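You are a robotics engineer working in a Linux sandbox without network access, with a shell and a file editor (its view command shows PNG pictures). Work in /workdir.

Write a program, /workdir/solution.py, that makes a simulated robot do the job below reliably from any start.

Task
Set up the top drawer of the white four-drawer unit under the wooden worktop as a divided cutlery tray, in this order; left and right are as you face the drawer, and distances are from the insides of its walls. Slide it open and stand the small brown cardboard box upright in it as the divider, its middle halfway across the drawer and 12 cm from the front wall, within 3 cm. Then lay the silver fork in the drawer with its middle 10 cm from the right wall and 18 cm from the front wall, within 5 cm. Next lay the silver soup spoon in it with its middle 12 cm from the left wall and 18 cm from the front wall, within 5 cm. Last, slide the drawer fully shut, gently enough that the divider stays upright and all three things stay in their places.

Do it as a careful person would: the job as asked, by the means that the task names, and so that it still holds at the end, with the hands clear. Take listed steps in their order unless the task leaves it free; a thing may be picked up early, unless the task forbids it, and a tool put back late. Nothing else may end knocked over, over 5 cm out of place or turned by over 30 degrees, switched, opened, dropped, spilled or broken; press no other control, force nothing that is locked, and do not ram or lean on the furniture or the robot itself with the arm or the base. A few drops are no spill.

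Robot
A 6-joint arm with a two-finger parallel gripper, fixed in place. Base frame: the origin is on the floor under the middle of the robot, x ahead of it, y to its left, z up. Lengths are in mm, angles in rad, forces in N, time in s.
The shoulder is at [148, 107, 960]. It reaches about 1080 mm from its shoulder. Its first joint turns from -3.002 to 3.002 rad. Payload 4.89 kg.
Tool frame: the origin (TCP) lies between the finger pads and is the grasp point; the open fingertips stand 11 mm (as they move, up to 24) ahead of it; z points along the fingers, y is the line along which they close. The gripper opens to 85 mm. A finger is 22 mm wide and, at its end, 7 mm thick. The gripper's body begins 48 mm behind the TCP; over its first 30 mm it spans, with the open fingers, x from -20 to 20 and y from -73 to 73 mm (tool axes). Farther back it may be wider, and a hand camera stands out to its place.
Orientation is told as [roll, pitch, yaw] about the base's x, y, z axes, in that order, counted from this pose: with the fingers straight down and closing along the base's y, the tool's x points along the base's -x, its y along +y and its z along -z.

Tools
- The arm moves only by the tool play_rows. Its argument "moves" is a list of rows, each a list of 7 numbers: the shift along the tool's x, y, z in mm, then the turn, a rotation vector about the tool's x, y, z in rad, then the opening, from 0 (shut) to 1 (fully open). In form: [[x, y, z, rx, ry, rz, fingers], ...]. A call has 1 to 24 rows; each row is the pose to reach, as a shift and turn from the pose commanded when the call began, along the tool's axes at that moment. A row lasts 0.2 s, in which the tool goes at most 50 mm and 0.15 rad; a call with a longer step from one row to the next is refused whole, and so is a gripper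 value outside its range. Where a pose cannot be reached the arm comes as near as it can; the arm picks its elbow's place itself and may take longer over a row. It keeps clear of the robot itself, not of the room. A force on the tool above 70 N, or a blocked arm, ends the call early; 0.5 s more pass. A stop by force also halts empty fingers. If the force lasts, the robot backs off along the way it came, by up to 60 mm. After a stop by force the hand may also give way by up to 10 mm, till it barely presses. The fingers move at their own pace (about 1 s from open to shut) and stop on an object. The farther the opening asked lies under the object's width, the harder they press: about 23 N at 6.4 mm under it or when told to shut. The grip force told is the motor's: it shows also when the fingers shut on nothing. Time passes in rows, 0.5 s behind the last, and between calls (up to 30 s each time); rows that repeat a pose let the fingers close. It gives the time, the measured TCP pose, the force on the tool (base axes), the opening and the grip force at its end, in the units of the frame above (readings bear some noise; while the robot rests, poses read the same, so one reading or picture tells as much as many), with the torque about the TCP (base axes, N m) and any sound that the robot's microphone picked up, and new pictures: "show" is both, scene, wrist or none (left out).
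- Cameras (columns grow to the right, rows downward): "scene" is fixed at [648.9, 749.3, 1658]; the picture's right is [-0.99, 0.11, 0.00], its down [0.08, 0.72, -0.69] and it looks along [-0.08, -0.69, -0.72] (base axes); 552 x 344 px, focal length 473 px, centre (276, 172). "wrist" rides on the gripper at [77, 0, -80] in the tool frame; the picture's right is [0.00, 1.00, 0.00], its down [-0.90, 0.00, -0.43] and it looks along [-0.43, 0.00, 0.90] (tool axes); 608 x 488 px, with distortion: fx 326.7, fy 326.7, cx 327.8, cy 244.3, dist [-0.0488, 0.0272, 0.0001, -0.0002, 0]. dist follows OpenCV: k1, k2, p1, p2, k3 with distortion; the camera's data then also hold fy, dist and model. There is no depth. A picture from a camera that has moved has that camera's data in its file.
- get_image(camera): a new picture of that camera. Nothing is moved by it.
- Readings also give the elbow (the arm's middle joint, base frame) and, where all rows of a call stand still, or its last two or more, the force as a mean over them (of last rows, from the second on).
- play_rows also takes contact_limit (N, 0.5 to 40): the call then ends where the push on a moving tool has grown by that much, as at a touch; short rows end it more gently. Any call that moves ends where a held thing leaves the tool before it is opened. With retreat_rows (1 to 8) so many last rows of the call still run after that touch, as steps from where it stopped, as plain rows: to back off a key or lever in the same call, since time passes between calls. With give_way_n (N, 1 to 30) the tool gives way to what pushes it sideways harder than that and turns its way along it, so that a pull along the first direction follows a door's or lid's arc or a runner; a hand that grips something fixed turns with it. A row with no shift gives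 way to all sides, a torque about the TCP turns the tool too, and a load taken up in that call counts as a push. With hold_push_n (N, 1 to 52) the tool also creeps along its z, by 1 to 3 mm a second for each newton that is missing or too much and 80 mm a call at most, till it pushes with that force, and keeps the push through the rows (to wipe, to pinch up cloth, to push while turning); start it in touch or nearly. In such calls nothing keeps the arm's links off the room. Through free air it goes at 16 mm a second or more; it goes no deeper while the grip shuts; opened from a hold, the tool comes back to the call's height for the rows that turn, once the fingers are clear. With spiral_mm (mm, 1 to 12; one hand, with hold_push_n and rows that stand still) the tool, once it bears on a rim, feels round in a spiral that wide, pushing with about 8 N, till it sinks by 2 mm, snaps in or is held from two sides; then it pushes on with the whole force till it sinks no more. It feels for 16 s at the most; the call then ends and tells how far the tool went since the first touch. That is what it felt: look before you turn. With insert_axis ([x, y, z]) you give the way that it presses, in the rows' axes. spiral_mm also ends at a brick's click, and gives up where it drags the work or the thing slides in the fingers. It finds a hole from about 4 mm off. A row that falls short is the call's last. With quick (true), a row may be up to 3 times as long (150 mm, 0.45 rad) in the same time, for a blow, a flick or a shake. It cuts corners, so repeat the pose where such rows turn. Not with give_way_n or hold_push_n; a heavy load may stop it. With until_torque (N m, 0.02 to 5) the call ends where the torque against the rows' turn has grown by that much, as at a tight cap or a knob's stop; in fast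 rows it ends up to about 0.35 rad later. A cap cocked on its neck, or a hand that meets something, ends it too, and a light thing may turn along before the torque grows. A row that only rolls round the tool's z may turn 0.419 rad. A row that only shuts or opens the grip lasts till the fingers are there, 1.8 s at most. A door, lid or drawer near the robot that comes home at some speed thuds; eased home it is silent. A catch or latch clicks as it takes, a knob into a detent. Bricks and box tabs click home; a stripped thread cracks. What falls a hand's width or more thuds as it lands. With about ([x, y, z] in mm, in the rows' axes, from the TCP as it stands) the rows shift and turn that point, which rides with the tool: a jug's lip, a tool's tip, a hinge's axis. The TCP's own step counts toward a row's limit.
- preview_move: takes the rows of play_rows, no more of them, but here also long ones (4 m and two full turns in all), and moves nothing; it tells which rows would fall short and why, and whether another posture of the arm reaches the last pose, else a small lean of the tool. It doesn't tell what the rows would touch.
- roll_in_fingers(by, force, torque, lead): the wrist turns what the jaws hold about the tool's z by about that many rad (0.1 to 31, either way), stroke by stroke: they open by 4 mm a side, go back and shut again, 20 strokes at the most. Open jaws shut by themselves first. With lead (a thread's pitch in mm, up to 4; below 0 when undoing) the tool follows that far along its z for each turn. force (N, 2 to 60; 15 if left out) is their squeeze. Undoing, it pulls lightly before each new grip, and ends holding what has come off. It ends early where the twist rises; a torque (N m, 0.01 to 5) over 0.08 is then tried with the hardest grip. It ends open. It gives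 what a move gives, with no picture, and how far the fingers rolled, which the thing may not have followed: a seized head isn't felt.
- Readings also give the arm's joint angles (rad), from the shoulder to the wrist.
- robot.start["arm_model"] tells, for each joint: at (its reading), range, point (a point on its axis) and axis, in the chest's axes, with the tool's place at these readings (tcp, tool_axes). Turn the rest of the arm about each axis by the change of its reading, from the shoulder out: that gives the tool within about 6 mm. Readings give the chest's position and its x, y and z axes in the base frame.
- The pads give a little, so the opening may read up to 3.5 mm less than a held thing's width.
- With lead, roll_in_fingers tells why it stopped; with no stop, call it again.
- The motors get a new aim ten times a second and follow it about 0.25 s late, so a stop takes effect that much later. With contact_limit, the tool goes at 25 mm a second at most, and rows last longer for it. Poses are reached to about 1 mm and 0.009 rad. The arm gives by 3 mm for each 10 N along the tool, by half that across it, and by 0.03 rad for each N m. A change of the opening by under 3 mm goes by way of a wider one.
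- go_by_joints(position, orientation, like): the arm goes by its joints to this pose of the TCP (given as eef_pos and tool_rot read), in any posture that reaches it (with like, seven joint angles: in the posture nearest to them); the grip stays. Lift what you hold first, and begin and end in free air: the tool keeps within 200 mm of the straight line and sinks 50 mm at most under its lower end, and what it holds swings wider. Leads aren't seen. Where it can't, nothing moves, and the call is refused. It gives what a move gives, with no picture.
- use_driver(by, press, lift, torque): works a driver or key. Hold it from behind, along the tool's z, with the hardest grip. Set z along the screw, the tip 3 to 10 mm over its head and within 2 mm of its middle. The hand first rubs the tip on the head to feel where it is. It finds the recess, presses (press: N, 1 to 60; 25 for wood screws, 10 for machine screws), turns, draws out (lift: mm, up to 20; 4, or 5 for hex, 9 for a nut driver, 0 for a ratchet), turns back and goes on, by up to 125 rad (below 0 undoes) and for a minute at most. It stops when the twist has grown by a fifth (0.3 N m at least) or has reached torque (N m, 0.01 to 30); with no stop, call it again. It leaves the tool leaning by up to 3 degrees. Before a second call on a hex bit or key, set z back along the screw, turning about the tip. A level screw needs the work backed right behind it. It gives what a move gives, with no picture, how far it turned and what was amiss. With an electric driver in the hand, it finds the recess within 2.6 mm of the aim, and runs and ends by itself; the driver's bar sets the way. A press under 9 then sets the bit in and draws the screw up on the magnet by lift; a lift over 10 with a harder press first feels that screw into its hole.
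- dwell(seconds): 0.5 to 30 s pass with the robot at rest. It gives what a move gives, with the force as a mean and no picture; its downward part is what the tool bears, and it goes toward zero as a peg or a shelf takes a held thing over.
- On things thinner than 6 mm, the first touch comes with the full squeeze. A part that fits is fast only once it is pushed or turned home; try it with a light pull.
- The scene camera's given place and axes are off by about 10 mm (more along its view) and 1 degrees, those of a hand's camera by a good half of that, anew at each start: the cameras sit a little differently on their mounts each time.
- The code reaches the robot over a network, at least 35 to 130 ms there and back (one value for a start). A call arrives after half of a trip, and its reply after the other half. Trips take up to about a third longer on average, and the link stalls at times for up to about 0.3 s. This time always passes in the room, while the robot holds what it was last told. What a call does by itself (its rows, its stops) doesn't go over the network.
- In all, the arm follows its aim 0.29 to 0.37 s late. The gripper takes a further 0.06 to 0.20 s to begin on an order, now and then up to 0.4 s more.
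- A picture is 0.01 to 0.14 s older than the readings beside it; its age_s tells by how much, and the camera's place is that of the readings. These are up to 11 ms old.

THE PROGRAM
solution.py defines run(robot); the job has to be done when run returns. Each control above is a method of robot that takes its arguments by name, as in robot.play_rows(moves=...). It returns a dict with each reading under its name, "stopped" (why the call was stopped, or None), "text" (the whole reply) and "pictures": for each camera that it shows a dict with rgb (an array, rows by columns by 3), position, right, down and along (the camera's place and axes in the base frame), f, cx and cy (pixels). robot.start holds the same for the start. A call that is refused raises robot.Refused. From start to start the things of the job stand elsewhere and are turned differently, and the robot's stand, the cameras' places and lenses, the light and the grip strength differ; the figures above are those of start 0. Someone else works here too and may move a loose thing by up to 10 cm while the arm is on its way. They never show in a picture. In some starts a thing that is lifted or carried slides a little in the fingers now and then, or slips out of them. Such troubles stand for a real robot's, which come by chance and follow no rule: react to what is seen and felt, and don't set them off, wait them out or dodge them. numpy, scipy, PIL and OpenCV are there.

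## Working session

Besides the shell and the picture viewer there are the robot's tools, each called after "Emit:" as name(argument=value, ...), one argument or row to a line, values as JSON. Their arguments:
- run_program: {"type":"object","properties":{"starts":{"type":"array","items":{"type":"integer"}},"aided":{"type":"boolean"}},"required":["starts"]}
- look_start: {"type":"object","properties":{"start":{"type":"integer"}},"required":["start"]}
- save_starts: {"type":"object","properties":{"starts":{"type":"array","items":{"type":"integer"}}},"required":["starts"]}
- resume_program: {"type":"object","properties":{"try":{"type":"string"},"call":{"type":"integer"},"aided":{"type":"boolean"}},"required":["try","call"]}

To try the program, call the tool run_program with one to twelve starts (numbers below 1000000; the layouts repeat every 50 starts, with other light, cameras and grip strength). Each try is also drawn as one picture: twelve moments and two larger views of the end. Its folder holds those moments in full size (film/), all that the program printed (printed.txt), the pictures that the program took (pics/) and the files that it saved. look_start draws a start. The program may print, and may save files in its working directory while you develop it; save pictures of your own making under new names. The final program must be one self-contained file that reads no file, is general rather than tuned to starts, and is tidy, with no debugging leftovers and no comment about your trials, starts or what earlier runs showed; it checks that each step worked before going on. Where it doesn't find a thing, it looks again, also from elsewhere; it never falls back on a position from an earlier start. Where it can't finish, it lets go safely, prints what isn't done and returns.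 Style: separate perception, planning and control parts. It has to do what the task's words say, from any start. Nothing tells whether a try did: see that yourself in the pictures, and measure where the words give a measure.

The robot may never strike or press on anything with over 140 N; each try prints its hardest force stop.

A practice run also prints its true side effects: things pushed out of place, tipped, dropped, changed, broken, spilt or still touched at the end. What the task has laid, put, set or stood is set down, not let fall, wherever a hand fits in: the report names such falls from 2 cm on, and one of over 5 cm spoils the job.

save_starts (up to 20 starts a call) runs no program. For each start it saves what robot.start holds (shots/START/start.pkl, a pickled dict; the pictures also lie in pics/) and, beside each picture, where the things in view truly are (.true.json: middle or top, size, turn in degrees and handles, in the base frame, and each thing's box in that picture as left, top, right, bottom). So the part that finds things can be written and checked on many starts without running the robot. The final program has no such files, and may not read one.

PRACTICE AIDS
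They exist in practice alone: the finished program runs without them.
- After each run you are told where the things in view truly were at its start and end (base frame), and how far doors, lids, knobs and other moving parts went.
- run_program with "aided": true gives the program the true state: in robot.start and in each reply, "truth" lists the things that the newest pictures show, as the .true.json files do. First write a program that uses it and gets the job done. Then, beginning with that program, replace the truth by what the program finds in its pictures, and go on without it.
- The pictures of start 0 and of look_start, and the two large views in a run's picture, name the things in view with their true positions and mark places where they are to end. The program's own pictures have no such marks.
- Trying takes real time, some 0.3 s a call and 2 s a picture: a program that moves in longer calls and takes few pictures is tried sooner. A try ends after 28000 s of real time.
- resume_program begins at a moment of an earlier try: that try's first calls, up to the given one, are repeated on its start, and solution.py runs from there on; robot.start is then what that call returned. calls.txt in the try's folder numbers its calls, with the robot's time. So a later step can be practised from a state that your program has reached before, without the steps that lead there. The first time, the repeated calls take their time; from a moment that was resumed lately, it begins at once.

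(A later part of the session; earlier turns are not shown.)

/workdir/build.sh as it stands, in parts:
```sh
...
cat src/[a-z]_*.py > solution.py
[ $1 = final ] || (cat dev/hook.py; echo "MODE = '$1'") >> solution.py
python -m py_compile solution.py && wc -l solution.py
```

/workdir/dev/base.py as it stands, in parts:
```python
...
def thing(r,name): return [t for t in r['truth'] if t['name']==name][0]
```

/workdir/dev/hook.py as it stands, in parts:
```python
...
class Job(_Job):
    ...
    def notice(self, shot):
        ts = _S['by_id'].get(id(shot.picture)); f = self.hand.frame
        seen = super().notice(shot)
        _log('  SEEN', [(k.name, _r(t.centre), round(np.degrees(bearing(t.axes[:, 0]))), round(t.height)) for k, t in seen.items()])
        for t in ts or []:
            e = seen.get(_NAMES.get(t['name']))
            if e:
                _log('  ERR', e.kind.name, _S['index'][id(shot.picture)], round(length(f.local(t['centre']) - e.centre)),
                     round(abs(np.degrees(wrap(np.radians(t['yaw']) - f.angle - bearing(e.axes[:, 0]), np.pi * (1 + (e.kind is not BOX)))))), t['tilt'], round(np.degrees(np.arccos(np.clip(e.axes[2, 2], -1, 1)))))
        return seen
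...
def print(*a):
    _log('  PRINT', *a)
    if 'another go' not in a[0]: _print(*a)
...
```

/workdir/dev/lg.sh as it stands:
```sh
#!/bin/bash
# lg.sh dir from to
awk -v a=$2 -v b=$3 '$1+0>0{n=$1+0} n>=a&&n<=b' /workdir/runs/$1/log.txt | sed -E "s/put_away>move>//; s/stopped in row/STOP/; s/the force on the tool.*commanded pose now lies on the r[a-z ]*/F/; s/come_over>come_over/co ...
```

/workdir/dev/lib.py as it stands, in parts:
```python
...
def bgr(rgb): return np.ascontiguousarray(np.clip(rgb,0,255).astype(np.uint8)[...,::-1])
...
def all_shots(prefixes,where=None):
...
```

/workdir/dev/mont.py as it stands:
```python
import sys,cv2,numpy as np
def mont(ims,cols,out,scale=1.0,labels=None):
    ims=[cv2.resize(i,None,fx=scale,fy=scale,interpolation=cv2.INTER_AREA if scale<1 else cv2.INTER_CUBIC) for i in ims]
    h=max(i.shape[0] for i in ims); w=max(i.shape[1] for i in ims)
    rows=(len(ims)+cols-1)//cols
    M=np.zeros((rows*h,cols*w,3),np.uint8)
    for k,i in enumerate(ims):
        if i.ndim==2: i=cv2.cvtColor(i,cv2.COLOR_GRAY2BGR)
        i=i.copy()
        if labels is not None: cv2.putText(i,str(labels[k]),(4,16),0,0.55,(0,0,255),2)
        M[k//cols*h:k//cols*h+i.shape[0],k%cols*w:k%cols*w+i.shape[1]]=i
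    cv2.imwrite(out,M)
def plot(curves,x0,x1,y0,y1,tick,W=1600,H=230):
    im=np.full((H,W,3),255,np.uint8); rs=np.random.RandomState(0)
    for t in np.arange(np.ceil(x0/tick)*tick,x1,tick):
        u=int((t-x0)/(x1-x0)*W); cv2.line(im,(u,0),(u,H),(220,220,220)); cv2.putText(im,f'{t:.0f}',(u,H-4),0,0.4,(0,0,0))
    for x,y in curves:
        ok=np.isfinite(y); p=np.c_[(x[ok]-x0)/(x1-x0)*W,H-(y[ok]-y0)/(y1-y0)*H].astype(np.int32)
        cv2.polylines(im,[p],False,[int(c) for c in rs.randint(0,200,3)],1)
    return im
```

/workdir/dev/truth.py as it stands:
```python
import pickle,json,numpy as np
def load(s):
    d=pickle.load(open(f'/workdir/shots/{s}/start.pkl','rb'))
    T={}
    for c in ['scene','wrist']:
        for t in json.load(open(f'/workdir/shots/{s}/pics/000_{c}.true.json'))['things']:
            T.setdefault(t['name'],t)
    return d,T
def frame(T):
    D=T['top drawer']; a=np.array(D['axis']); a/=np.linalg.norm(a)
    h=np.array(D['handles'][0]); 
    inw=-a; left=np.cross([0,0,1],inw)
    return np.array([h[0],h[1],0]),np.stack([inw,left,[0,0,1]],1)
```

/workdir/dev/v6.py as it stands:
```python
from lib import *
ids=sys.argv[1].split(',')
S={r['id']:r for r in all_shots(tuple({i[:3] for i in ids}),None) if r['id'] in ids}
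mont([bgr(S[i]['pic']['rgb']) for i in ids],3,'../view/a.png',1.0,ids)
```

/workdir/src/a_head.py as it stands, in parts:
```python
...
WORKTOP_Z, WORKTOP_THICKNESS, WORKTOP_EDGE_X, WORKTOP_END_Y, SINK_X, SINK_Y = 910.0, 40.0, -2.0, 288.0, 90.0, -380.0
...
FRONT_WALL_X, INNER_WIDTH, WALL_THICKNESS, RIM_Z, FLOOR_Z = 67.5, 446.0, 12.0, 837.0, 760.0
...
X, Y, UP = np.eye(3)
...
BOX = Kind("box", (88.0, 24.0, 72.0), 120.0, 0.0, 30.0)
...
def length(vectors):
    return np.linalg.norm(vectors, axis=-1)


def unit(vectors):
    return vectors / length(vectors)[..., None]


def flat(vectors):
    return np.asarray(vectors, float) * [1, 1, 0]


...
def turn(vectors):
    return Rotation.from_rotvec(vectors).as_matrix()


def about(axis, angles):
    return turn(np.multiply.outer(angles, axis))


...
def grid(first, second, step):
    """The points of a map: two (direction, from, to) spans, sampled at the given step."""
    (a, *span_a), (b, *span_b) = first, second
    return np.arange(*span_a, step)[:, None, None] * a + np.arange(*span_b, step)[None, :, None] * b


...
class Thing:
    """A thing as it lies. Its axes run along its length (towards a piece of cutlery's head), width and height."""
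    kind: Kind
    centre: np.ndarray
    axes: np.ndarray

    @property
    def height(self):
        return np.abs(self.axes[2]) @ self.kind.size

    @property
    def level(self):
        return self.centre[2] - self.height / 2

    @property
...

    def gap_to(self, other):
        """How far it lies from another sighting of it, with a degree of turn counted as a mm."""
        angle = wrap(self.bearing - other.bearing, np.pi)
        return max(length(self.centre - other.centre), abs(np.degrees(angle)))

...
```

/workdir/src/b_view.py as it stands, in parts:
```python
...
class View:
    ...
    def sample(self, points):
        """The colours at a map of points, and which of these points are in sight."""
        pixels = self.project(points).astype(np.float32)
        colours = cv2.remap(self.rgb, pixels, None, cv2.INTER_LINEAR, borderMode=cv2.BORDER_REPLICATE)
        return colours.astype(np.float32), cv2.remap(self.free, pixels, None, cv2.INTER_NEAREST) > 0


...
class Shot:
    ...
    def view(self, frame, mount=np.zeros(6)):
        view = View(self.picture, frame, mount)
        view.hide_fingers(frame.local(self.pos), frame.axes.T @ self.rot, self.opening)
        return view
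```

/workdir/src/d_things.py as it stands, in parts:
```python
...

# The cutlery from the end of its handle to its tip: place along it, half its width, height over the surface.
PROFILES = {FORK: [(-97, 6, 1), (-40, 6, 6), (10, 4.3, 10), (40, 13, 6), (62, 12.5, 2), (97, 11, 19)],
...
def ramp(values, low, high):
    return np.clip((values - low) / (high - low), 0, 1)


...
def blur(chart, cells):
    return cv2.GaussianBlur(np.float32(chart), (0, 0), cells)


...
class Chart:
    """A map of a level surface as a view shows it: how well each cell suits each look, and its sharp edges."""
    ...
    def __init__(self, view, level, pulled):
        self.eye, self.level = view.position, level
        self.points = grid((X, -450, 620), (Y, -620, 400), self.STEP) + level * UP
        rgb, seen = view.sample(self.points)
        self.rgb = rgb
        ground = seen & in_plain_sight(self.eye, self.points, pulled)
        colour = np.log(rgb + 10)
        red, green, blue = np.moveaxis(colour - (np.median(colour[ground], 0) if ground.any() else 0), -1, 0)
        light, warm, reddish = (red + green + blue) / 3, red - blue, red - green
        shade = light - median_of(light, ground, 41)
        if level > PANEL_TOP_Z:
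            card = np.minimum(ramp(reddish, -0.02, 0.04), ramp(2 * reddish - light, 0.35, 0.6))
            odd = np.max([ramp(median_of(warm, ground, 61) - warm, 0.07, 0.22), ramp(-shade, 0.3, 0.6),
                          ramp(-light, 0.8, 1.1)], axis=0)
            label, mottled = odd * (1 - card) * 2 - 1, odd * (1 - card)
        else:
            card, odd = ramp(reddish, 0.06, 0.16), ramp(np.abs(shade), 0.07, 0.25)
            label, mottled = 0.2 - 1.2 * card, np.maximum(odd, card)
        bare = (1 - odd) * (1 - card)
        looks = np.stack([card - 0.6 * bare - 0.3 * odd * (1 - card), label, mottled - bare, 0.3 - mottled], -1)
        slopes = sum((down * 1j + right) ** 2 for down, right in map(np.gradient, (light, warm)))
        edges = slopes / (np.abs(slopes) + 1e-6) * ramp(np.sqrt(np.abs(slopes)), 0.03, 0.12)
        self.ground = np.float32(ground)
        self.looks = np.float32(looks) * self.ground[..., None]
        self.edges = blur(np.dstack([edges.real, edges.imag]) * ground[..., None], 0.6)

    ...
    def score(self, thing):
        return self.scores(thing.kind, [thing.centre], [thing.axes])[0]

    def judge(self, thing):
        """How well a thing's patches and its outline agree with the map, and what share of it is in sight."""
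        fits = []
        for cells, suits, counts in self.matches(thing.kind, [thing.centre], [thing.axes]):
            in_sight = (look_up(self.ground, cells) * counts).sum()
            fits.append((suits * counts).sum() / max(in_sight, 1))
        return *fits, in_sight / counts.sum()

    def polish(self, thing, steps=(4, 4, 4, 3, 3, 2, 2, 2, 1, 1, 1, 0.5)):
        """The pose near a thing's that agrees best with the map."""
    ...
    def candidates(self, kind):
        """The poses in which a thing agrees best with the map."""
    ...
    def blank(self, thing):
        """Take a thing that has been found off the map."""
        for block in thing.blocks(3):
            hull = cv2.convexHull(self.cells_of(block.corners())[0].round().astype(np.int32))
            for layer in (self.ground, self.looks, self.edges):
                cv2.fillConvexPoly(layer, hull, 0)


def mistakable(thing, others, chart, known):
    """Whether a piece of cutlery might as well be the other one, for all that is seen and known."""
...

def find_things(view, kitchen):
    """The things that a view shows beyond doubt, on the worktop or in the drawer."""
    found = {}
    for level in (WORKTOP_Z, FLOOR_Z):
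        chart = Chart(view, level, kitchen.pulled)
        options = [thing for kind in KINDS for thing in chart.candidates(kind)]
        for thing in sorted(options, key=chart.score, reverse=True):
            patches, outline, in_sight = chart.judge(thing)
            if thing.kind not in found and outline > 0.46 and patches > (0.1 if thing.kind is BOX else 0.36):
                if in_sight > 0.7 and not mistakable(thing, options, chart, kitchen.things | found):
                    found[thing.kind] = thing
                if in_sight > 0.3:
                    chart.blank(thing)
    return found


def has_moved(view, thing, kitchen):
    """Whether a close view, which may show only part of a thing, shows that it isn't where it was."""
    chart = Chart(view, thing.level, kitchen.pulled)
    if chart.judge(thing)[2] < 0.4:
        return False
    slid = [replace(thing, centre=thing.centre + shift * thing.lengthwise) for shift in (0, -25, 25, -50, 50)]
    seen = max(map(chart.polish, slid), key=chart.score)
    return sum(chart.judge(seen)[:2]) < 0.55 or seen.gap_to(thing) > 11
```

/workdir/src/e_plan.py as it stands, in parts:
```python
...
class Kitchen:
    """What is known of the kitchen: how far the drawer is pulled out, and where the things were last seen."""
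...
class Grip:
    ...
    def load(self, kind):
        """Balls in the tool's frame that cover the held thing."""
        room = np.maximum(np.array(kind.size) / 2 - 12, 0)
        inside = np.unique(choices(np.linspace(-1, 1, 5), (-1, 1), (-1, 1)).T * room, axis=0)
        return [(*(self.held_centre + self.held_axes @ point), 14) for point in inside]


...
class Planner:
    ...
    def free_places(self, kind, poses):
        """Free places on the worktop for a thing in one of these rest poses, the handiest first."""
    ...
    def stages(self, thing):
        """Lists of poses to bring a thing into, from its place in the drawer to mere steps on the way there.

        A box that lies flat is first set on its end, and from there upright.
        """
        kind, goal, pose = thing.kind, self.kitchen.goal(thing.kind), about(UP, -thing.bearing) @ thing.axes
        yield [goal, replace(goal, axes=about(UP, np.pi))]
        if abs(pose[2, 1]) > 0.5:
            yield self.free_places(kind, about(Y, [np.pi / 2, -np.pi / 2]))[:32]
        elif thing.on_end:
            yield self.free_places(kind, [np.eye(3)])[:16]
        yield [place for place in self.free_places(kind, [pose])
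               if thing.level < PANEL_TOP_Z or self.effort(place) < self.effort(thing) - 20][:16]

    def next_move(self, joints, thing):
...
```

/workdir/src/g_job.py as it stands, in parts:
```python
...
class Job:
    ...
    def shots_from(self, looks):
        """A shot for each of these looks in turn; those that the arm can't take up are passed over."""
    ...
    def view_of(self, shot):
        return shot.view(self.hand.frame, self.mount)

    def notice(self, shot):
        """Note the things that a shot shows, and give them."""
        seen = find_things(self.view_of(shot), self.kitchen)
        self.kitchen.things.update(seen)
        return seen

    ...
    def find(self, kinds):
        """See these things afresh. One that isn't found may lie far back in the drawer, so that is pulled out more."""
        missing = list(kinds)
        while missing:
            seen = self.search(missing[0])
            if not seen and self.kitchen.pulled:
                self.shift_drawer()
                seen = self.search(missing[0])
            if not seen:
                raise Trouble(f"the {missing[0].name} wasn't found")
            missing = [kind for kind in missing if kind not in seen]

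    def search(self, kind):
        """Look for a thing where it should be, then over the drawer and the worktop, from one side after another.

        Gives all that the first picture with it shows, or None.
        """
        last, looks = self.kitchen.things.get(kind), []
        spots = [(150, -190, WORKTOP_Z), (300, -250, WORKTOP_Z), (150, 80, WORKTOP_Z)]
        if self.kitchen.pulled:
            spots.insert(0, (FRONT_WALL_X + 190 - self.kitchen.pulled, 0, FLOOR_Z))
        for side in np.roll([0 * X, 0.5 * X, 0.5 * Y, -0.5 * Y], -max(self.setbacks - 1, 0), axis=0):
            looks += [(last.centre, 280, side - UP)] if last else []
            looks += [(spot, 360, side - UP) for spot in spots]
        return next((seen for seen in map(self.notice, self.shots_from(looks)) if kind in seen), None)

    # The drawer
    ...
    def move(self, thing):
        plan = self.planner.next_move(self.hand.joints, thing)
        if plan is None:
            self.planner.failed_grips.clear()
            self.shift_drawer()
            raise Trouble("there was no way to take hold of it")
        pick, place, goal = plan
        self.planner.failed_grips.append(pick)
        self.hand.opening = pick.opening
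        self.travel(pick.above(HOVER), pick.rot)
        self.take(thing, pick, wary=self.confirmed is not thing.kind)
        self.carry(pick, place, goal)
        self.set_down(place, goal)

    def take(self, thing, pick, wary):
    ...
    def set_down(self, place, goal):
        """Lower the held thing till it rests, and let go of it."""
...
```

View /workdir/view/a.png

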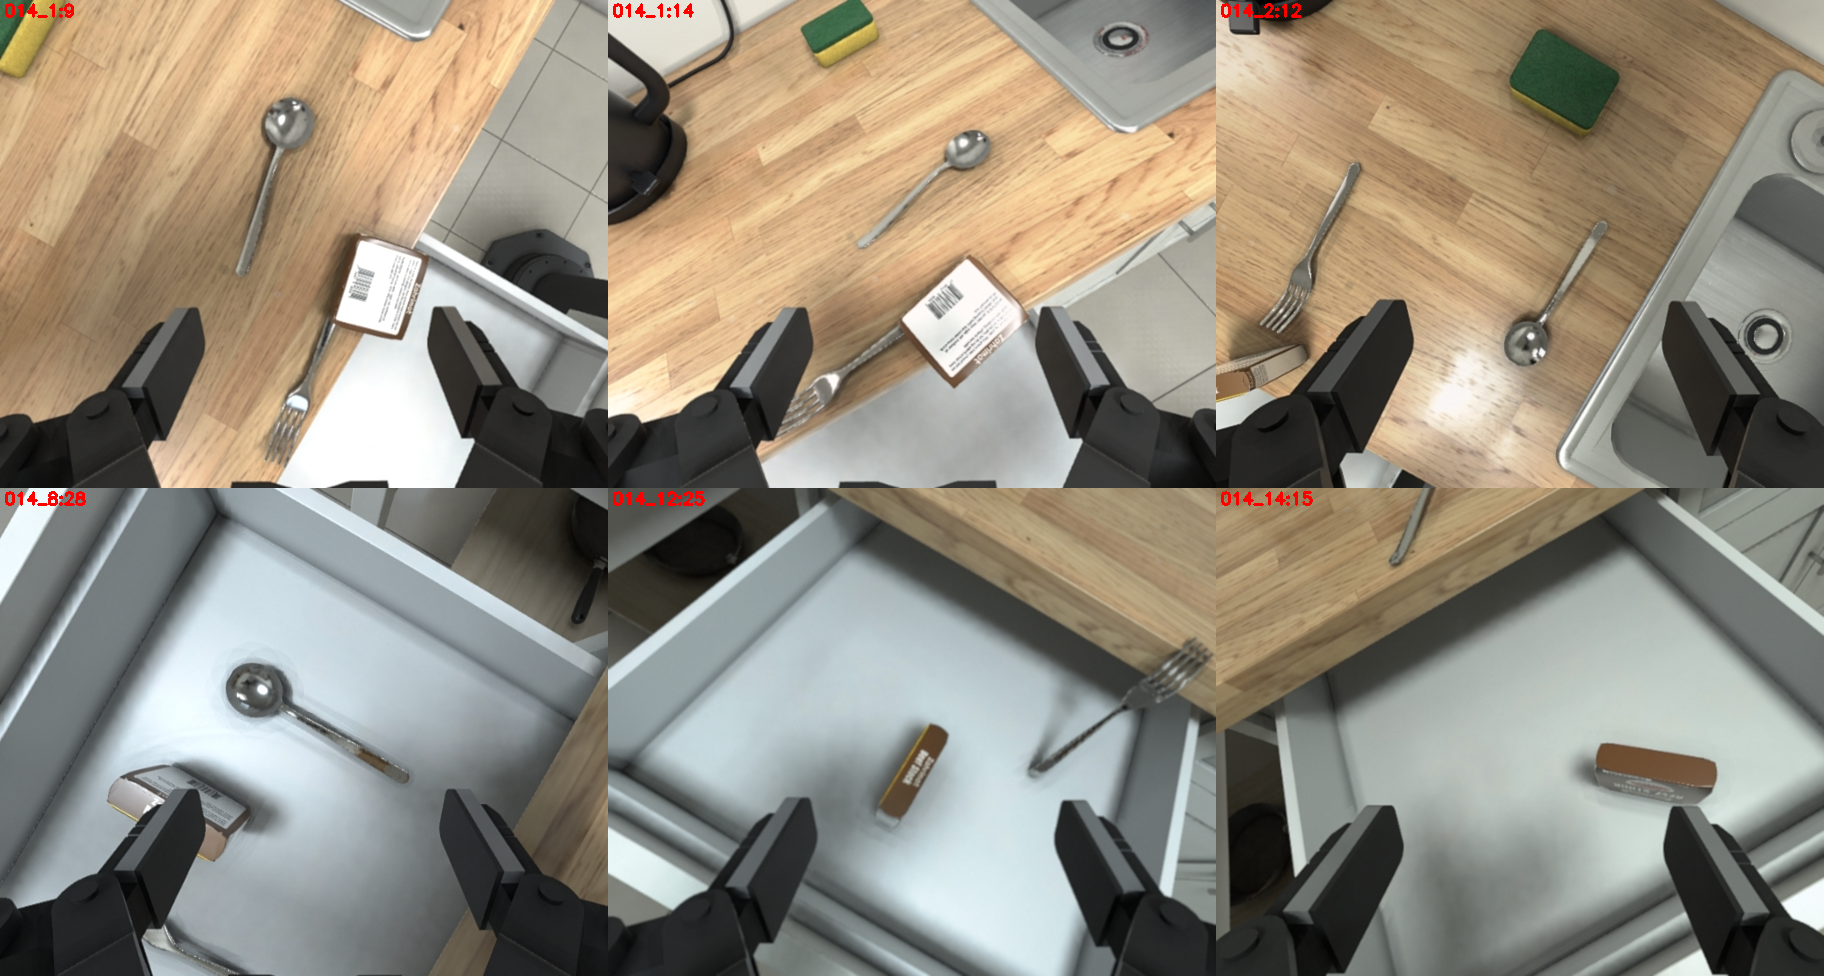

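```bash
cd /workdir/dev && cat > t19.py <<'E'
from lib import *
half=np.array(BOX.size)/2
FACES={'front':(-Y,X,-UP),'back':(Y,-X,-UP),'top':(UP,X,-Y),'left':(-X,-Y,-UP),'right':(X,Y,-UP)}
def face_pts(n,r,d,step=1.):
    a,b=abs(r@half),abs(d@half)
    return grid((d,-b+step/2,b),(r,-a+step/2,a),step)+n*(half-.5)
acc={k:[] for k in FACES}
for r in all_shots(('012','013')):
    if BOX not in r['things'] or r['tilt'][BOX]>3: continue
    t=r['things'][BOX]; v=r['view']
    if length(v.position-t.centre)>380: continue
    c=Chart(v,WORKTOP_Z if t.centre[2]>880 else FLOOR_Z,r['pulled']); t=c.polish(t,(1,1,1,.5,.5))
    if c.judge(t)[2]<.9: continue
    for k,(n,rr,d) in FACES.items():
        f=unit(v.position-t.centre)@(t.axes@n)
        if f>.4:
            rgb,seen=v.sample(t.centre+face_pts(n,rr,d)@t.axes.T)
            if seen.all(): acc[k].append(rgb)
pickle.dump(acc,open('/tmp/faces.pkl','wb'))
ims=[]
for k,a in acc.items():
    print(k,len(a)); a=np.array(a); L=np.log(a+10); L-=np.median(L[:,3:-3,3:-3],axis=(1,2),keepdims=True)-np.median(L[:,3:-3,3:-3],axis=(0,1,2))
    ims+= [bgr(np.exp(np.median(L,0))-10)]+[bgr(x) for x in a[::max(1,len(a)//5)][:5]]; ims+=[ims[-1]*0]*(-len(ims)%6)
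mont(ims,6,'../view/a.png',2.5)
E
time python t19.py
```

```text
front 21
back 7
top 124
left 7
right 3
real	0m25.207s
user	0m24.320s
sys	0m0.624s
```

View /workdir/view/a.png

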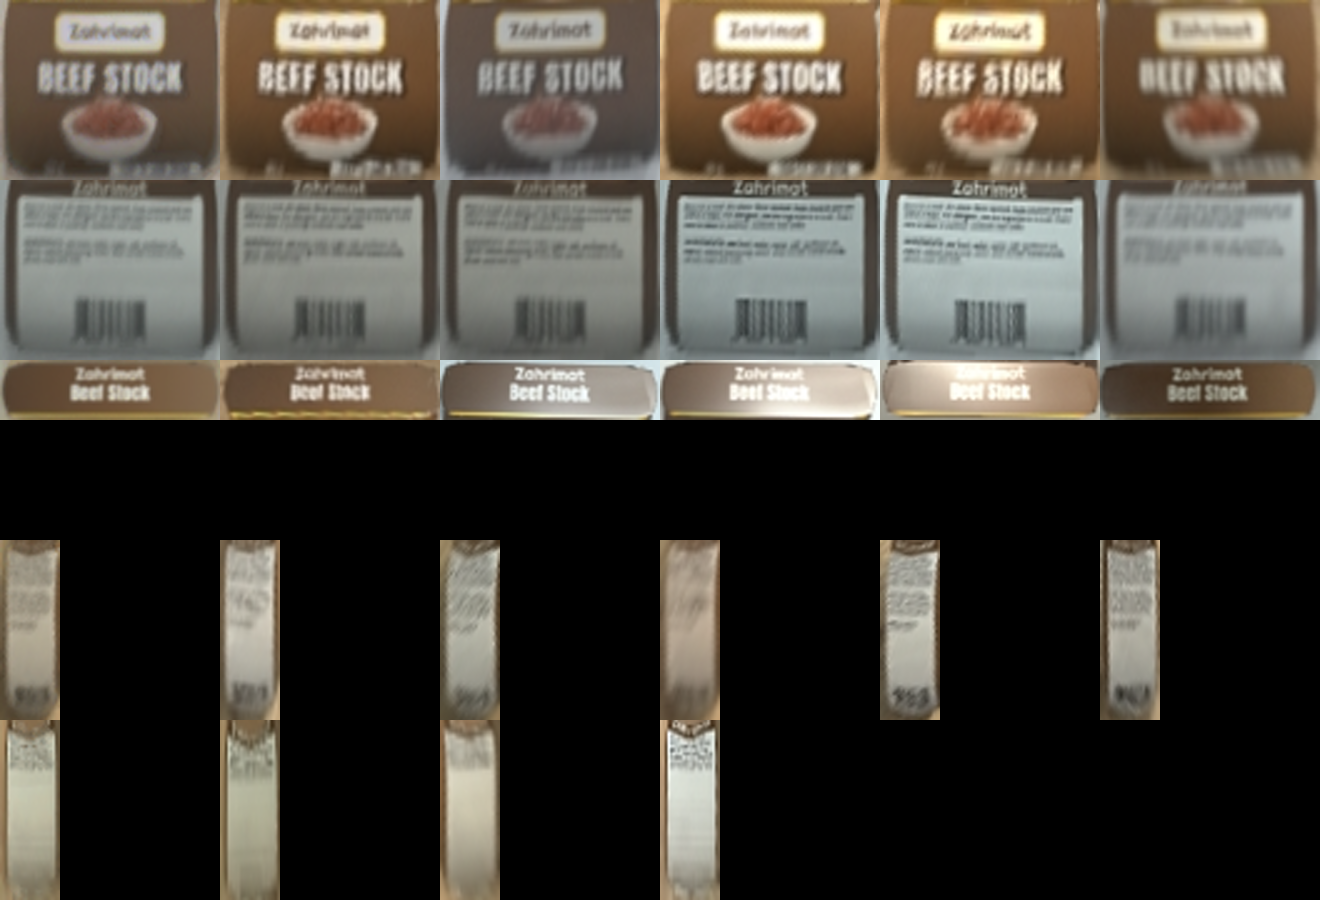

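```bash
cd /workdir/dev && python - <<'E'
import pickle,numpy as np,cv2
acc=pickle.load(open('/tmp/faces.pkl','rb'))
for k in ('front','back'):
    a=np.array(acc[k]); L=np.log(a[...,2]+10); 
    L=(L-L[:,4:-4,4:-4].mean((1,2),keepdims=True))/L[:,4:-4,4:-4].std((1,2),keepdims=True)
    m=np.median(L,0)[3:-3,5:-5]   # 66 x 78
    c=cv2.resize(m,(13,11),interpolation=cv2.INTER_AREA)
    if k=='back': c=c-np.linspace(-1,1,11)[:,None]*np.polyfit(np.linspace(-1,1,11)[1:],c[1:,1:-1].max(1),1)[0]
    c=((c-c.min())/np.ptp(c)*9).round().astype(int); print(k,[''.join(map(str,r)) for r in c])
E
```

```text
front ['2226666666322', '2239878889322', '2238888888222', '2244434444432', '2487747687832', '2366636565532', '2222334342222', '1115422255111', '1113533453111', '1101466641111', '2010014443344']
back ['1221444441000', '5677677777776', '5777777778886', '6778888888896', '6777788888886', '6888899999996', '6999999999996', '6899777879997', '6888455649996', '5777455548885', '6666666667775']
```

```bash
cd /workdir && python - <<'E'
s=open('src/d_things.py').read()
s=s.replace('''# The cutlery from the end''','''# How light the box's front and back are, in cells of 6 mm, row by row from the top.
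BROAD_FACES = {-1: "0006666666000 0019888889100 0018888888100 0022222222200 0277777777720 0155555555510 "
                   "0000222220000 0004411144000 0002433342000 0000366630000 0000003333333",
               1: "0001333331000 5777777777775 6777777777776 6888888888886 6777777777776 6888899999996 "
                  "6999999999996 6999777779996 6999444449996 6999444449996 5888888888885"}

# The cutlery from the end''')
s=s.replace('''def has_moved(''','''def read_print(view, box):
    """The box turned the way that the print on a broad face tells, or None where that can't be made out."""
    fits = []
    for twin in box.twins():
        along, normal, upward = twin.axes.T
        facing = unit(view.position - box.centre) @ normal
        side = int(np.sign(facing))
        face = grid((-upward, -37.5, 38), (-side * along, -43.5, 44), 1.5) + side * normal * BOX.size[1] / 2
        rgb, seen = view.sample(box.centre + face)
        if abs(facing) < 0.35 or seen.mean() < 0.95:
            return None
        pattern = cv2.resize(np.float32([list(map(int, row)) for row in BROAD_FACES[side].split()]), None, fx=4, fy=4)
        fits.append(cv2.matchTemplate(np.log(rgb[..., 2] + 10), pattern, cv2.TM_CCOEFF_NORMED).max())
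    second, best = np.argsort(fits)[-2:]
    global FITS; FITS = fits
    return box.twins()[best] if fits[best] > max(0.5, fits[second] + 0.12) else None


def has_moved(''')
s=s.replace('''            label, mottled = odd * (1 - card) * 2 - 1, odd * (1 - card)
''','''            mottled = odd * (1 - card) * ramp(red + blue - 2 * green, -0.6, -0.35)
            label = 2 * mottled - 1
''')
s=s.replace("def find_things(view, kitchen):\n    \"\"\"The things that a view shows beyond doubt, on the worktop or in the drawer.\"\"\"","def find_things(view, kitchen, share=0.7):\n    \"\"\"The things on the worktop or in the drawer of which a view clearly shows at least this share.\"\"\"")
s=s.replace("if in_sight > 0.7 and not","if in_sight > share and not")
s=s.replace("        self.rgb = rgb\n        ground","        ground")
open('src/d_things.py','w').write(s)
s=open('src/a_head.py').read()
s=s.replace('''    def gap_to(self, other):''','''    def twins(self):
        """The four poses in which a box fills the same space."""
        return [replace(self, axes=self.axes @ turn(np.pi * axis)) for axis in (0 * X, X, Y, UP)]

    def gap_to(self, other):''')
open('src/a_head.py','w').write(s)
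E
cd dev; cat > t20.py <<'E'
from lib import *
import lib
rs=np.random.RandomState(0); res=[]
for r in all_shots(('011','012','013','014')):
    if BOX not in r['things'] or 3<r['tilt'][BOX]<177: continue
    t=r['things'][BOX]; v=r['view']; flip=r['tilt'][BOX]>90
    if length(v.position-t.centre)>420: continue
    t=replace(t,centre=t.centre+flat(rs.normal(0,1.5,3)),axes=about(UP,rs.normal(0,.02))@t.axes)
    lib.FITS=None; b=read_print(v,t)
    if lib.FITS:
        f=np.array(lib.FITS); side='front' if (v.position-t.centre)@t.axes[:,1]<0 else 'back'
        res.append((side,flip,f[0],f[1:].max(),b is not None,b is not None and (b.axes[2,2]<0)!=flip,r['id']))
for side in ('front','back'):
    a=[x for x in res if x[0]==side and not x[1]]; v=np.array([x[2:4] for x in a])
    print(side,len(a),'true',np.percentile(v[:,0],[0,5,25,50]).round(2),'other',np.percentile(v[:,1],[50,95,100]).round(2),'read',sum(x[4] for x in a),'wrong',[x[6] for x in a if x[5]])
print([x[2:] for x in res if x[1]])
# colour of steel, label and sponge against the wood
for r in all_shots(('014',)):
    if r['id'] in ('014_2:12','014_1:9','014_1:14','014_1:15','014_1:16','014_1:18'):
        for share in (.7,.45): print(r['id'],share,[(k.name,t.centre.round().tolist(),round(t.height)) for k,t in find_things(r['view'],Kitchen(r['pulled']),share).items()])
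        print('   true',[(k.name,t.centre.round().tolist()) for k,t in r['things'].items()])
E
time python t20.py
```

```text
front 95 true [0.67 0.7  0.77 0.81] other [0.28 0.39 0.47] read 95 wrong []
back 52 true [0.11 0.5  0.68 0.74] other [0.42 0.61 0.63] read 41 wrong ['013_6:18']
[(np.float32(0.22593848), np.float32(0.7690528), True, np.False_, '014_14:54'), (np.float32(-0.07422725), np.float32(0.56636906), False, False, '014_14:58'), (np.float32(0.2214538), np.float32(0.8078705), True, np.False_, '014_14:64'), (np.float32(-0.06426268), np.float32(0.59269226), False, False, '014_14:68'), (np.float32(0.0334235), np.float32(0.69418234), False, False, '014_14:75'), (np.float32(0.24673827), np.float32(0.7869457), True, np.False_, '014_14:76'), (np.float32(0.2849514), np.float32(0.8042755), True, np.False_, '014_14:79'), (np.float32(0.038540356), np.float32(0.67885053), True, np.False_, '014_14:88')]
014_1:9 0.7 [('spoon', [151.0, -183.0, 919.0], 18)]
014_1:9 0.45 [('spoon', [151.0, -183.0, 919.0], 18), ('box', [18.0, -152.0, 922.0], 24), ('fork', [30.0, -97.0, 921.0], 22)]
   true [('box', [12.0, -155.0, 925.0]), ('fork', [27.0, -57.0, 921.0]), ('spoon', [150.0, -182.0, 919.0])]
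014_1:14 0.7 [('spoon', [151.0, -184.0, 919.0], 18), ('fork', [32.0, -91.0, 921.0], 22)]
014_1:14 0.45 [('spoon', [151.0, -184.0, 919.0], 18), ('fork', [32.0, -91.0, 921.0], 22)]
   true [('box', [12.0, -155.0, 925.0]), ('fork', [27.0, -57.0, 921.0]), ('spoon', [150.0, -182.0, 919.0])]
014_1:15 0.7 []
014_1:15 0.45 []
   true [('box', [12.0, -155.0, 925.0]), ('fork', [27.0, -57.0, 921.0]), ('spoon', [150.0, -182.0, 919.0])]
014_1:16 0.7 [('spoon', [151.0, -183.0, 919.0], 18), ('fork', [32.0, -90.0, 921.0], 22)]
014_1:16 0.45 [('spoon', [151.0, -183.0, 919.0], 18), ('fork', [32.0, -90.0, 921.0], 22)]
   true [('box', [12.0, -155.0, 925.0]), ('fork', [27.0, -57.0, 921.0]), ('spoon', [150.0, -182.0, 919.0])]
014_1:18 0.7 [('spoon', [149.0, -174.0, 919.0], 18)]
014_1:18 0.45 [('spoon', [149.0, -174.0, 919.0], 18), ('fork', [469.0, 74.0, 921.0], 22)]
   true [('box', [12.0, -155.0, 925.0]), ('fork', [27.0, -57.0, 921.0]), ('spoon', [150.0, -182.0, 919.0])]
014_2:12 0.7 [('fork', [175.0, -43.0, 921.0], 22), ('spoon', [263.0, -294.0, 919.0], 18)]
014_2:12 0.45 [('fork', [175.0, -43.0, 921.0], 22), ('spoon', [263.0, -294.0, 919.0], 18)]
   true [('box', [32.0, -56.0, 946.0]), ('fork', [174.0, -44.0, 921.0]), ('spoon', [262.0, -294.0, 919.0])]
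real	0m59.098s
user	1m20.340s
sys	0m1.206s
```

```bash
cd /workdir/dev; cat > t21.py <<'E'
from lib import *
rs=np.random.RandomState(0); D=[]
for r in all_shots(('011','012','013','014')):
    if BOX not in r['things'] or 3<r['tilt'][BOX]<177: continue
    t=r['things'][BOX]; v=r['view']; flip=r['tilt'][BOX]>90
    if length(v.position-t.centre)>420 or flip: continue
    t=replace(t,centre=t.centre+flat(rs.normal(0,1.5,3)),axes=about(UP,rs.normal(0,.02))@t.axes); row=[]
    for twin in t.twins():
        along, normal, upward = twin.axes.T
        facing = unit(v.position - t.centre) @ normal; side = int(np.sign(facing))
        rgb, seen = v.sample(t.centre + grid((-upward, -37.5, 38), (-side * along, -43.5, 44), 1.5) + side * normal * 12)
        row.append((side,rgb))
    if abs(facing)>.35 and seen.mean()>.95: D.append((r['id'],abs(facing),row))
for sig,crop in ((0,0),(4,0),(6,0),(9,0),(6,4),(9,4),(14,4)):
    hp=lambda a:(a-blur(a,sig) if sig else a)
    P={s:cv2.resize(np.float32([list(map(int,row)) for row in BROAD_FACES[s].split()]),None,fx=4,fy=4) for s in (1,-1)}
    cr=lambda a:a[crop//2:a.shape[0]-crop,crop:a.shape[1]-crop]
    F=np.array([[cv2.matchTemplate(hp(cr(np.log(rgb[...,2]+10))),hp(cr(P[s])),cv2.TM_CCOEFF_NORMED).max() for s,rgb in row] for _,_,row in D])
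    for side in (-1,1):
        m=np.array([row[0][0]==side for _,_,row in D]); f=F[m]
        print(sig,crop,side,'true',np.percentile(f[:,0],[0,5,25,50]).round(2),'other',np.percentile(f[:,1:].max(1),[50,95,100]).round(2),'gap',np.percentile(f[:,0]-f[:,1:].max(1),[0,5,25,50]).round(2))
print([(D[i][0],round(D[i][1],2)) for i in np.argsort(F[:,0]-F[:,1:].max(1))[:6]])
mont([bgr(D[i][2][0][1]) for i in np.argsort(F[:,0]-F[:,1:].max(1))[:8]],8,'../view/a.png',2.5)
E
python t21.py
```

```text
0 0 -1 true [0.67 0.7  0.77 0.81] other [0.28 0.4  0.47] gap [0.35 0.41 0.46 0.53]
0 0 1 true [0.11 0.5  0.68 0.74] other [0.42 0.61 0.63] gap [-0.29 -0.06  0.14  0.32]
4 0 -1 true [0.18 0.51 0.61 0.64] other [0.16 0.39 0.43] gap [0.04 0.24 0.34 0.45]
4 0 1 true [0.24 0.43 0.49 0.55] other [0.17 0.36 0.42] gap [0.01 0.18 0.27 0.32]
6 0 -1 true [0.31 0.59 0.67 0.7 ] other [0.26 0.44 0.5 ] gap [0.16 0.27 0.33 0.46]
6 0 1 true [0.26 0.52 0.57 0.64] other [0.18 0.4  0.48] gap [0.04 0.21 0.3  0.39]
9 0 -1 true [0.45 0.64 0.71 0.74] other [0.31 0.47 0.54] gap [0.19 0.3  0.35 0.43]
9 0 1 true [0.28 0.61 0.66 0.7 ] other [0.22 0.44 0.52] gap [0.05 0.23 0.31 0.44]
6 4 -1 true [0.31 0.56 0.67 0.7 ] other [0.23 0.45 0.48] gap [0.11 0.24 0.34 0.46]
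6 4 1 true [0.15 0.53 0.66 0.73] other [0.22 0.42 0.53] gap [-0.1   0.25  0.38  0.52]
9 4 -1 true [0.44 0.62 0.71 0.74] other [0.31 0.46 0.52] gap [0.23 0.29 0.35 0.44]
9 4 1 true [0.19 0.61 0.73 0.77] other [0.25 0.45 0.53] gap [-0.11  0.28  0.39  0.51]
14 4 -1 true [0.55 0.68 0.75 0.78] other [0.33 0.46 0.53] gap [0.28 0.34 0.38 0.46]
14 4 1 true [0.18 0.65 0.77 0.8 ] other [0.34 0.49 0.53] gap [-0.15  0.28  0.38  0.45]
[('011_28:23', np.float64(0.36)), ('013_6:18', np.float64(0.37)), ('013_22:16', np.float64(0.36)), ('013_5:3', np.float64(0.42)), ('013_21:12', np.float64(0.44)), ('011_0:29', np.float64(0.36))]
```

```bash
cd /workdir && python - <<'E'
s=open('src/d_things.py').read()
i=s.index("def read_print("); j=s.index("def has_moved(")
s=s[:i]+'''def print_fit(view, box):
    """How well the broad face that a box turns to the camera agrees with its print; 0 if it isn't in good sight."""
    along, normal, upward = box.axes.T
    facing = unit(view.position - box.centre) @ normal
    side = 1 if facing > 0 else -1
    face = grid((-upward, -37.5, 38), (-side * along, -43.5, 44), 1.5) + side * normal * BOX.size[1] / 2
    rgb, seen = view.sample(box.centre + face)
    if abs(facing) < 0.4 or seen.mean() < 0.95:
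        return 0.0
    light = np.log(rgb[..., 2] + 10)
    pattern = cv2.resize(np.float32([list(map(int, row)) for row in BROAD_FACES[side].split()]), None, fx=4, fy=4)
    return cv2.matchTemplate(light - blur(light, 9), pattern - blur(pattern, 9), cv2.TM_CCOEFF_NORMED).max()


def which_way_up(view, box, known):
    """A box whose place has been seen, turned the right way: as it was known to lie, or else as its print tells."""
    twins = box.twins()
    alike = min(twins, key=lambda twin: length(twin.axes - known.axes).max())
    if known.sure and length(alike.axes - known.axes).max() < 0.3 and length(alike.centre - known.centre) < 20:
        return alike
    fits = [print_fit(view, twin) for twin in twins]
    second, best = np.argsort(fits)[-2:]
    return replace(twins[best], sure=True) if fits[best] > max(0.55, fits[second] + 0.15) else replace(box, sure=False)


'''+s[j:]
s=s.replace('''def find_things(view, kitchen, share=0.7):
    """The things on the worktop or in the drawer of which a view clearly shows at least this share."""''','''def find_things(view, kitchen, half_hidden=None):
    """The things that a view clearly shows on the worktop or in the drawer; of one kind, a part may do."""''')
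s=s.replace('''                if in_sight > share and not mistakable(thing, options, chart, kitchen.things | found):
''','''                enough = 0.45 if thing.kind is half_hidden else 0.7
                if in_sight > enough and not mistakable(thing, options, chart, kitchen.things | found):
''')
s=s.replace('''                    chart.blank(thing)
    return found
''','''                    chart.blank(thing)
    box = found.get(BOX) or kitchen.things.get(BOX)
    if box:
        box = which_way_up(view, box, kitchen.things.get(BOX) or replace(box, axes=about(UP, box.bearing)))
    if BOX in found or box and box.sure > kitchen.things[BOX].sure:
        found[BOX] = box
    return found
''')
open('src/d_things.py','w').write(s)

s=open('src/a_head.py').read()
s=s.replace('''    """A thing as it lies. Its axes run along its length (towards a piece of cutlery's head), width and height."""
    kind: Kind
    centre: np.ndarray
    axes: np.ndarray
''','''    """A thing as it lies. Its axes run along its length (towards a piece of cutlery's head), width and height."""
    kind: Kind
    centre: np.ndarray
    axes: np.ndarray
    sure: bool = True   # of which way up it is
''')
open('src/a_head.py','w').write(s)

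s=open('src/e_plan.py').read()
s=s.replace('''        A box that lies flat is first set on its end, and from there upright.''','''        A box that lies flat or upside down is first set on its end, and from there upright.''')
s=s.replace('''        if abs(pose[2, 1]) > 0.5:
            yield self.free_places(kind, about(Y, [np.pi / 2, -np.pi / 2]))[:32]
        elif thing.on_end:
            yield self.free_places(kind, [np.eye(3)])[:16]
''','''        if thing.on_end:
            yield self.free_places(kind, [np.eye(3)])[:16]
        elif pose[2, 2] < 0.5:
            yield self.free_places(kind, about(Y, [np.pi / 2, -np.pi / 2]))[:32]
''')
open('src/e_plan.py','w').write(s)

s=open('src/g_job.py').read()
s=s.replace('''    def notice(self, shot):
        """Note the things that a shot shows, and give them."""
        seen = find_things(self.view_of(shot), self.kitchen)
''','''    def notice(self, shot, half_hidden=None):
        """Note the things that a shot shows, and give them."""
        seen = find_things(self.view_of(shot), self.kitchen, half_hidden)
''')
s=s.replace('''            missing = [kind for kind in missing if kind not in seen]
''','''            missing = [kind for kind in missing if kind not in seen]
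        self.inspect_box()

    def inspect_box(self):
        """Look at the box's broad faces for as long as it isn't plain which way up it is."""
        box = self.kitchen.things[BOX]
        shots = self.shots_from((box.centre, distance, side * (flat(box.axes[:, 1]) + 0.3 * box.lengthwise) - UP)
                                for distance in (260, 340) for side in (0.9, -0.9))
        while not self.kitchen.things[BOX].sure and (shot := next(shots, None)):
            self.notice(shot)
''')
s=s.replace('''        return next((seen for seen in map(self.notice, self.shots_from(looks)) if kind in seen), None)
''','''        for count, shot in enumerate(self.shots_from(looks)):
            seen = self.notice(shot, half_hidden=kind if count >= 5 else None)
            if kind in seen:
                return seen
        return None
''')
s=s.replace("        self.set_down(place, goal)\n","        self.set_down(place, replace(goal, sure=thing.sure))\n")
open('src/g_job.py','w').write(s)
s=open('dev/hook.py').read()
s=s.replace("def notice(self, shot):","def notice(self, shot, half_hidden=None):").replace("super().notice(shot)","super().notice(shot, half_hidden)")
s=s.replace("round(t.height)) for k, t in seen.items()","round(t.height * (-1 if t.axes[2, 2] < -.5 else 1)), *['?'][t.sure:]) for k, t in seen.items()")
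open('dev/hook.py','w').write(s)
E
dev/lg.sh 014_start0 30 112 | grep -v "travel\|let_go\|SEEN\|ERR" | sed -E 's/ fork .*//; s/put_away>have_a_go>(move>)?//; s/take>take/take/; s/set_down>set_down/set/; s/find>search>shots_from//; s/ff [0-9.]*//' | cut -c1-130
```

```text
30 80.7 take 5  pos 98.4 -102.2 1001.9 F -0.0 -0.6 -0.8 w 23.5   
  DROP box 38
  PRINT The box needs another go: dropped.
35 shot 9 wrist  stock 43.0 -98.0 922.0 -79 90
  PLAN box lean38 roll0 skew0 w85 pick 50.7 -96.4 931.7 wary True
37 102.1 take 1 3.0 pos 56.2 -130.1 1032.5 F 0.5 0.5 -1.1 w 85.3   
38 shot 10 wrist take stock 43.0 -98.0 922.0 -79 90
  PRINT The box needs another go: it is no longer where it was.
40 shot 11 wrist  stock 43.0 -98.0 922.0 -79 90
  PLAN box lean38 roll0 skew0 w85 pick 43.5 -97.6 931.7 wary False
42 117.6 take 1 3.0 pos 49.2 -131.3 1030.8 F 0.1 0.1 0.2 w 85.3   
43 122.5 take 21 3.0 pos 43.5 -98.4 932.2 F -0.5 0.1 0.3 w 85.3   
44 124.4 take 1  pos 43.9 -98.9 932.4 F -0.4 0.4 1.8 w 71.4   
45 126.1 take 5  pos 46.6 -111.3 977.6 F 0.8 -0.5 -0.7 w 71.4   
  PLACE 100.1 -271.6 954.0 goal 105.0 -280.0 954.0 -150 88
47 133.6 set 7 3.0 pos 100.2 -271.5 963.2 F -0.3 1.1 -1.1 w 71.4   
48 135.6 set 11 2.5 pos 100.4 -271.6 955.1 F -0.5 -0.1 0.1 w 71.4  STOP 7: F
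49 136.6 set 1  pos 100.4 -271.6 955.2 F -0.2 -0.8 1.0 w 85.4   
50 138.7 set 7  pos 99.8 -271.0 1052.7 F 0.1 0.2 0.1 w 85.4   
52 shot 12 wrist  stock 105.5 -281.2 954.0 -166 90
  PLAN box lean49 roll0 skew0 w58 pick 92.7 -289.3 972.0 wary True
54 149.1 take 1 3.0 pos 53.2 -312.3 1072.3 F 0.1 -0.8 0.3 w 58.4   
55 shot 13 wrist take stock 105.5 -281.2 954.0 -166 90
56 154.6 take 23 3.0 pos 93.1 -288.8 970.3 F 0.4 0.1 -0.5 w 58.4   
57 shot 14 wrist take stock 105.5 -281.2 954.0 -166 90
  PRINT The box needs another go: it is no longer where it was.
60 shot 15 wrist  stock 105.5 -281.2 954.0 -166 90
62 shot 16 wrist  stock 105.5 -281.2 954.0 -166 90
64 shot 17 wrist  stock 105.5 -281.2 954.0 -166 90
66 shot 18 wrist  stock 105.5 -281.2 954.0 -166 90
68 shot 19 wrist  stock 105.5 -281.2 954.0 -166 90
70 shot 20 wrist  stock 105.5 -281.2 954.0 -166 90
  PLAN box lean49 roll0 skew0 w58 pick 92.3 -289.8 972.0 wary False
74 214.3 take 1 3.0 pos 52.8 -312.2 1071.6 F -0.1 0.4 -0.9 w 58.7   
75 219.3 take 22 3.0 pos 92.5 -291.0 972.2 F 0.7 -0.1 0.2 w 58.7   
76 220.8 take 1  pos 92.4 -290.9 972.3 F 0.0 0.6 -0.2 w 23.6   
77 222.5 take 5  pos 72.9 -300.5 1016.9 F 0.3 -0.7 -0.8 w 23.6   
  PLACE -165.5 -0.0 812.0 goal -183.5 0.0 796.0 0 72
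81 241.3 set 24 3.0 pos -165.2 0.6 887.3 F 0.4 -0.0 -1.3 w 23.6   
82 243.5 set 13 3.0 pos -164.6 0.5 858.9 F -0.1 -1.3 5.1 w 0.0  STOP 8: F
  PRINT The box needs another go: it isnt properly in the fingers.
86 shot 21 wrist  stock -182.4 0.8 795.0 1 0
  PLAN box lean0 roll0 skew0 w58 pick -182.2 1.2 806.0 wary True
88 259.0 take 1 3.0 pos -182.4 1.4 905.8 F -0.4 -0.6 -0.3 w 58.4   
89 shot 22 wrist take stock -182.4 0.8 795.0 1 0
90 263.9 take 20 3.0 pos -183.0 1.9 805.4 F -0.4 0.2 0.0 w 58.4   
91 shot 23 wrist take stock -182.4 0.8 795.0 1 0
92 265.6 take 1  pos -183.1 1.9 805.6 F 0.7 0.4 -0.6 w 23.5   
93 270.3 take 20  pos -182.3 0.9 1000.8 F 0.2 0.5 -1.4 w 23.5   
  PLACE -183.5 0.0 806.0 goal -183.5 0.0 796.0 0 72
95 276.6 set 24 3.0 pos -183.5 0.1 881.2 F -0.5 -0.6 -0.2 w 23.5   
96 279.7 set 13 3.0 pos -183.7 -0.1 830.8 F 0.9 0.8 -0.7 w 23.5  STOP 12: F
97 281.0 set 19 7 pos -184.2 -0.4 830.8 F 0.4 0.6 0.4 w 23.5  STOP 4: F
  PRINT The box needs another go: it came to rest too high.
102 shot 24 wrist  stock -185.2 -0.6 795.0 0 0
  PLAN box lean0 roll0 skew0 w58 pick -184.1 0.0 806.0 wary False
105 301.8 take 1 3.0 pos -183.9 -0.3 907.2 F -0.6 -0.6 -0.3 w 58.0   
106 306.6 take 21 3.0 pos -183.9 0.4 805.9 F 0.0 0.7 -0.1 w 58.0   
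107 308.1 take 1  pos -183.9 0.4 806.0 F 0.1 0.2 -0.3 w 23.8   
108 312.8 take 20  pos -184.2 -0.7 1001.7 F -0.1 0.4 -1.0 w 23.8   
  PLACE -183.5 0.0 806.0 goal -183.5 0.0 796.0 0 72
110 319.1 set 24 3.0 pos -184.3 0.7 880.7 F -0.4 -0.4 -1.5 w 23.8   
111 322.4 set 13 3.0 pos -183.8 0.9 816.5 F -0.1 -0.1 -0.7 w 23.8   
112 324.6 set 12 2.5 pos -183.5 -0.0 805.9 F 0.3 0.3 0.8 w 23.8  STOP 8: F
```

```bash
cd /workdir/dev; cat > t22.py <<'E'
from lib import *
for r in all_shots(('014',)):
    if r['start']==0 and 12<=int(r['id'].split(':')[1])<=20:
        v=r['view']; c=Chart(v,WORKTOP_Z,r['pulled']); best=None
        t=Thing(BOX,np.array([105.5,-281.2,954]),about(UP,np.radians(-150))@about(Y,np.pi/2)); t=max((c.polish(x) for x in t.twins()),key=c.score)
        cand=max(c.candidates(BOX) or [t],key=c.score)
        print(r['id'],np.round(c.judge(t),2),round(c.score(t)),'cand',cand.centre.round(),round(cand.height),np.round(c.judge(cand),2),round(c.score(cand)),[k.name for k in find_things(v,Kitchen(r['pulled']))])
E
python t22.py; python v6.py 014_0:12,014_0:14,014_0:15,014_0:17,014_0:19,014_0:20
```

```text
014_0:12 [0.66 0.72 1.  ] 8292 cand [ 108. -281.  954.] 88 [0.66 0.72 1.  ] 8291 ['box', 'spoon', 'fork']
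014_0:13 [0.88 0.68 1.  ] 23395 cand [ 110. -278.  954.] 88 [0.85 0.67 1.  ] 23098 ['box']
014_0:14 [0.79 0.47 1.  ] 70083 cand [ 336. -162.  922.] 24 [0.75 0.69 0.46] 26678 ['spoon']
014_0:15 [0.62 0.58 1.  ] 7868 cand [384. 109. 946.] 72 [0.66 0.22 0.61] 13312 ['spoon']
014_0:16 [0. 0. 0.] 0 cand [ 51. -35. 954.] 88 [-0.33  0.09  0.43] -1068 []
014_0:17 [0.6 0.6 1. ] 6040 cand [387.  91. 954.] 88 [0.69 0.1  0.87] 13208 ['spoon', 'fork']
014_0:18 [0.79 0.73 0.51] 7349 cand [392.  90. 954.] 88 [0.69 0.35 0.84] 14984 ['spoon', 'fork']
014_0:19 [0. 0. 0.] 0 cand [388. 101. 954.] 88 [0.73 0.15 0.9 ] 9353 ['fork']
014_0:20 [0.86 0.67 1.  ] 9425 cand [ 108. -282.  954.] 88 [0.85 0.68 1.  ] 9443 ['box', 'spoon']
```

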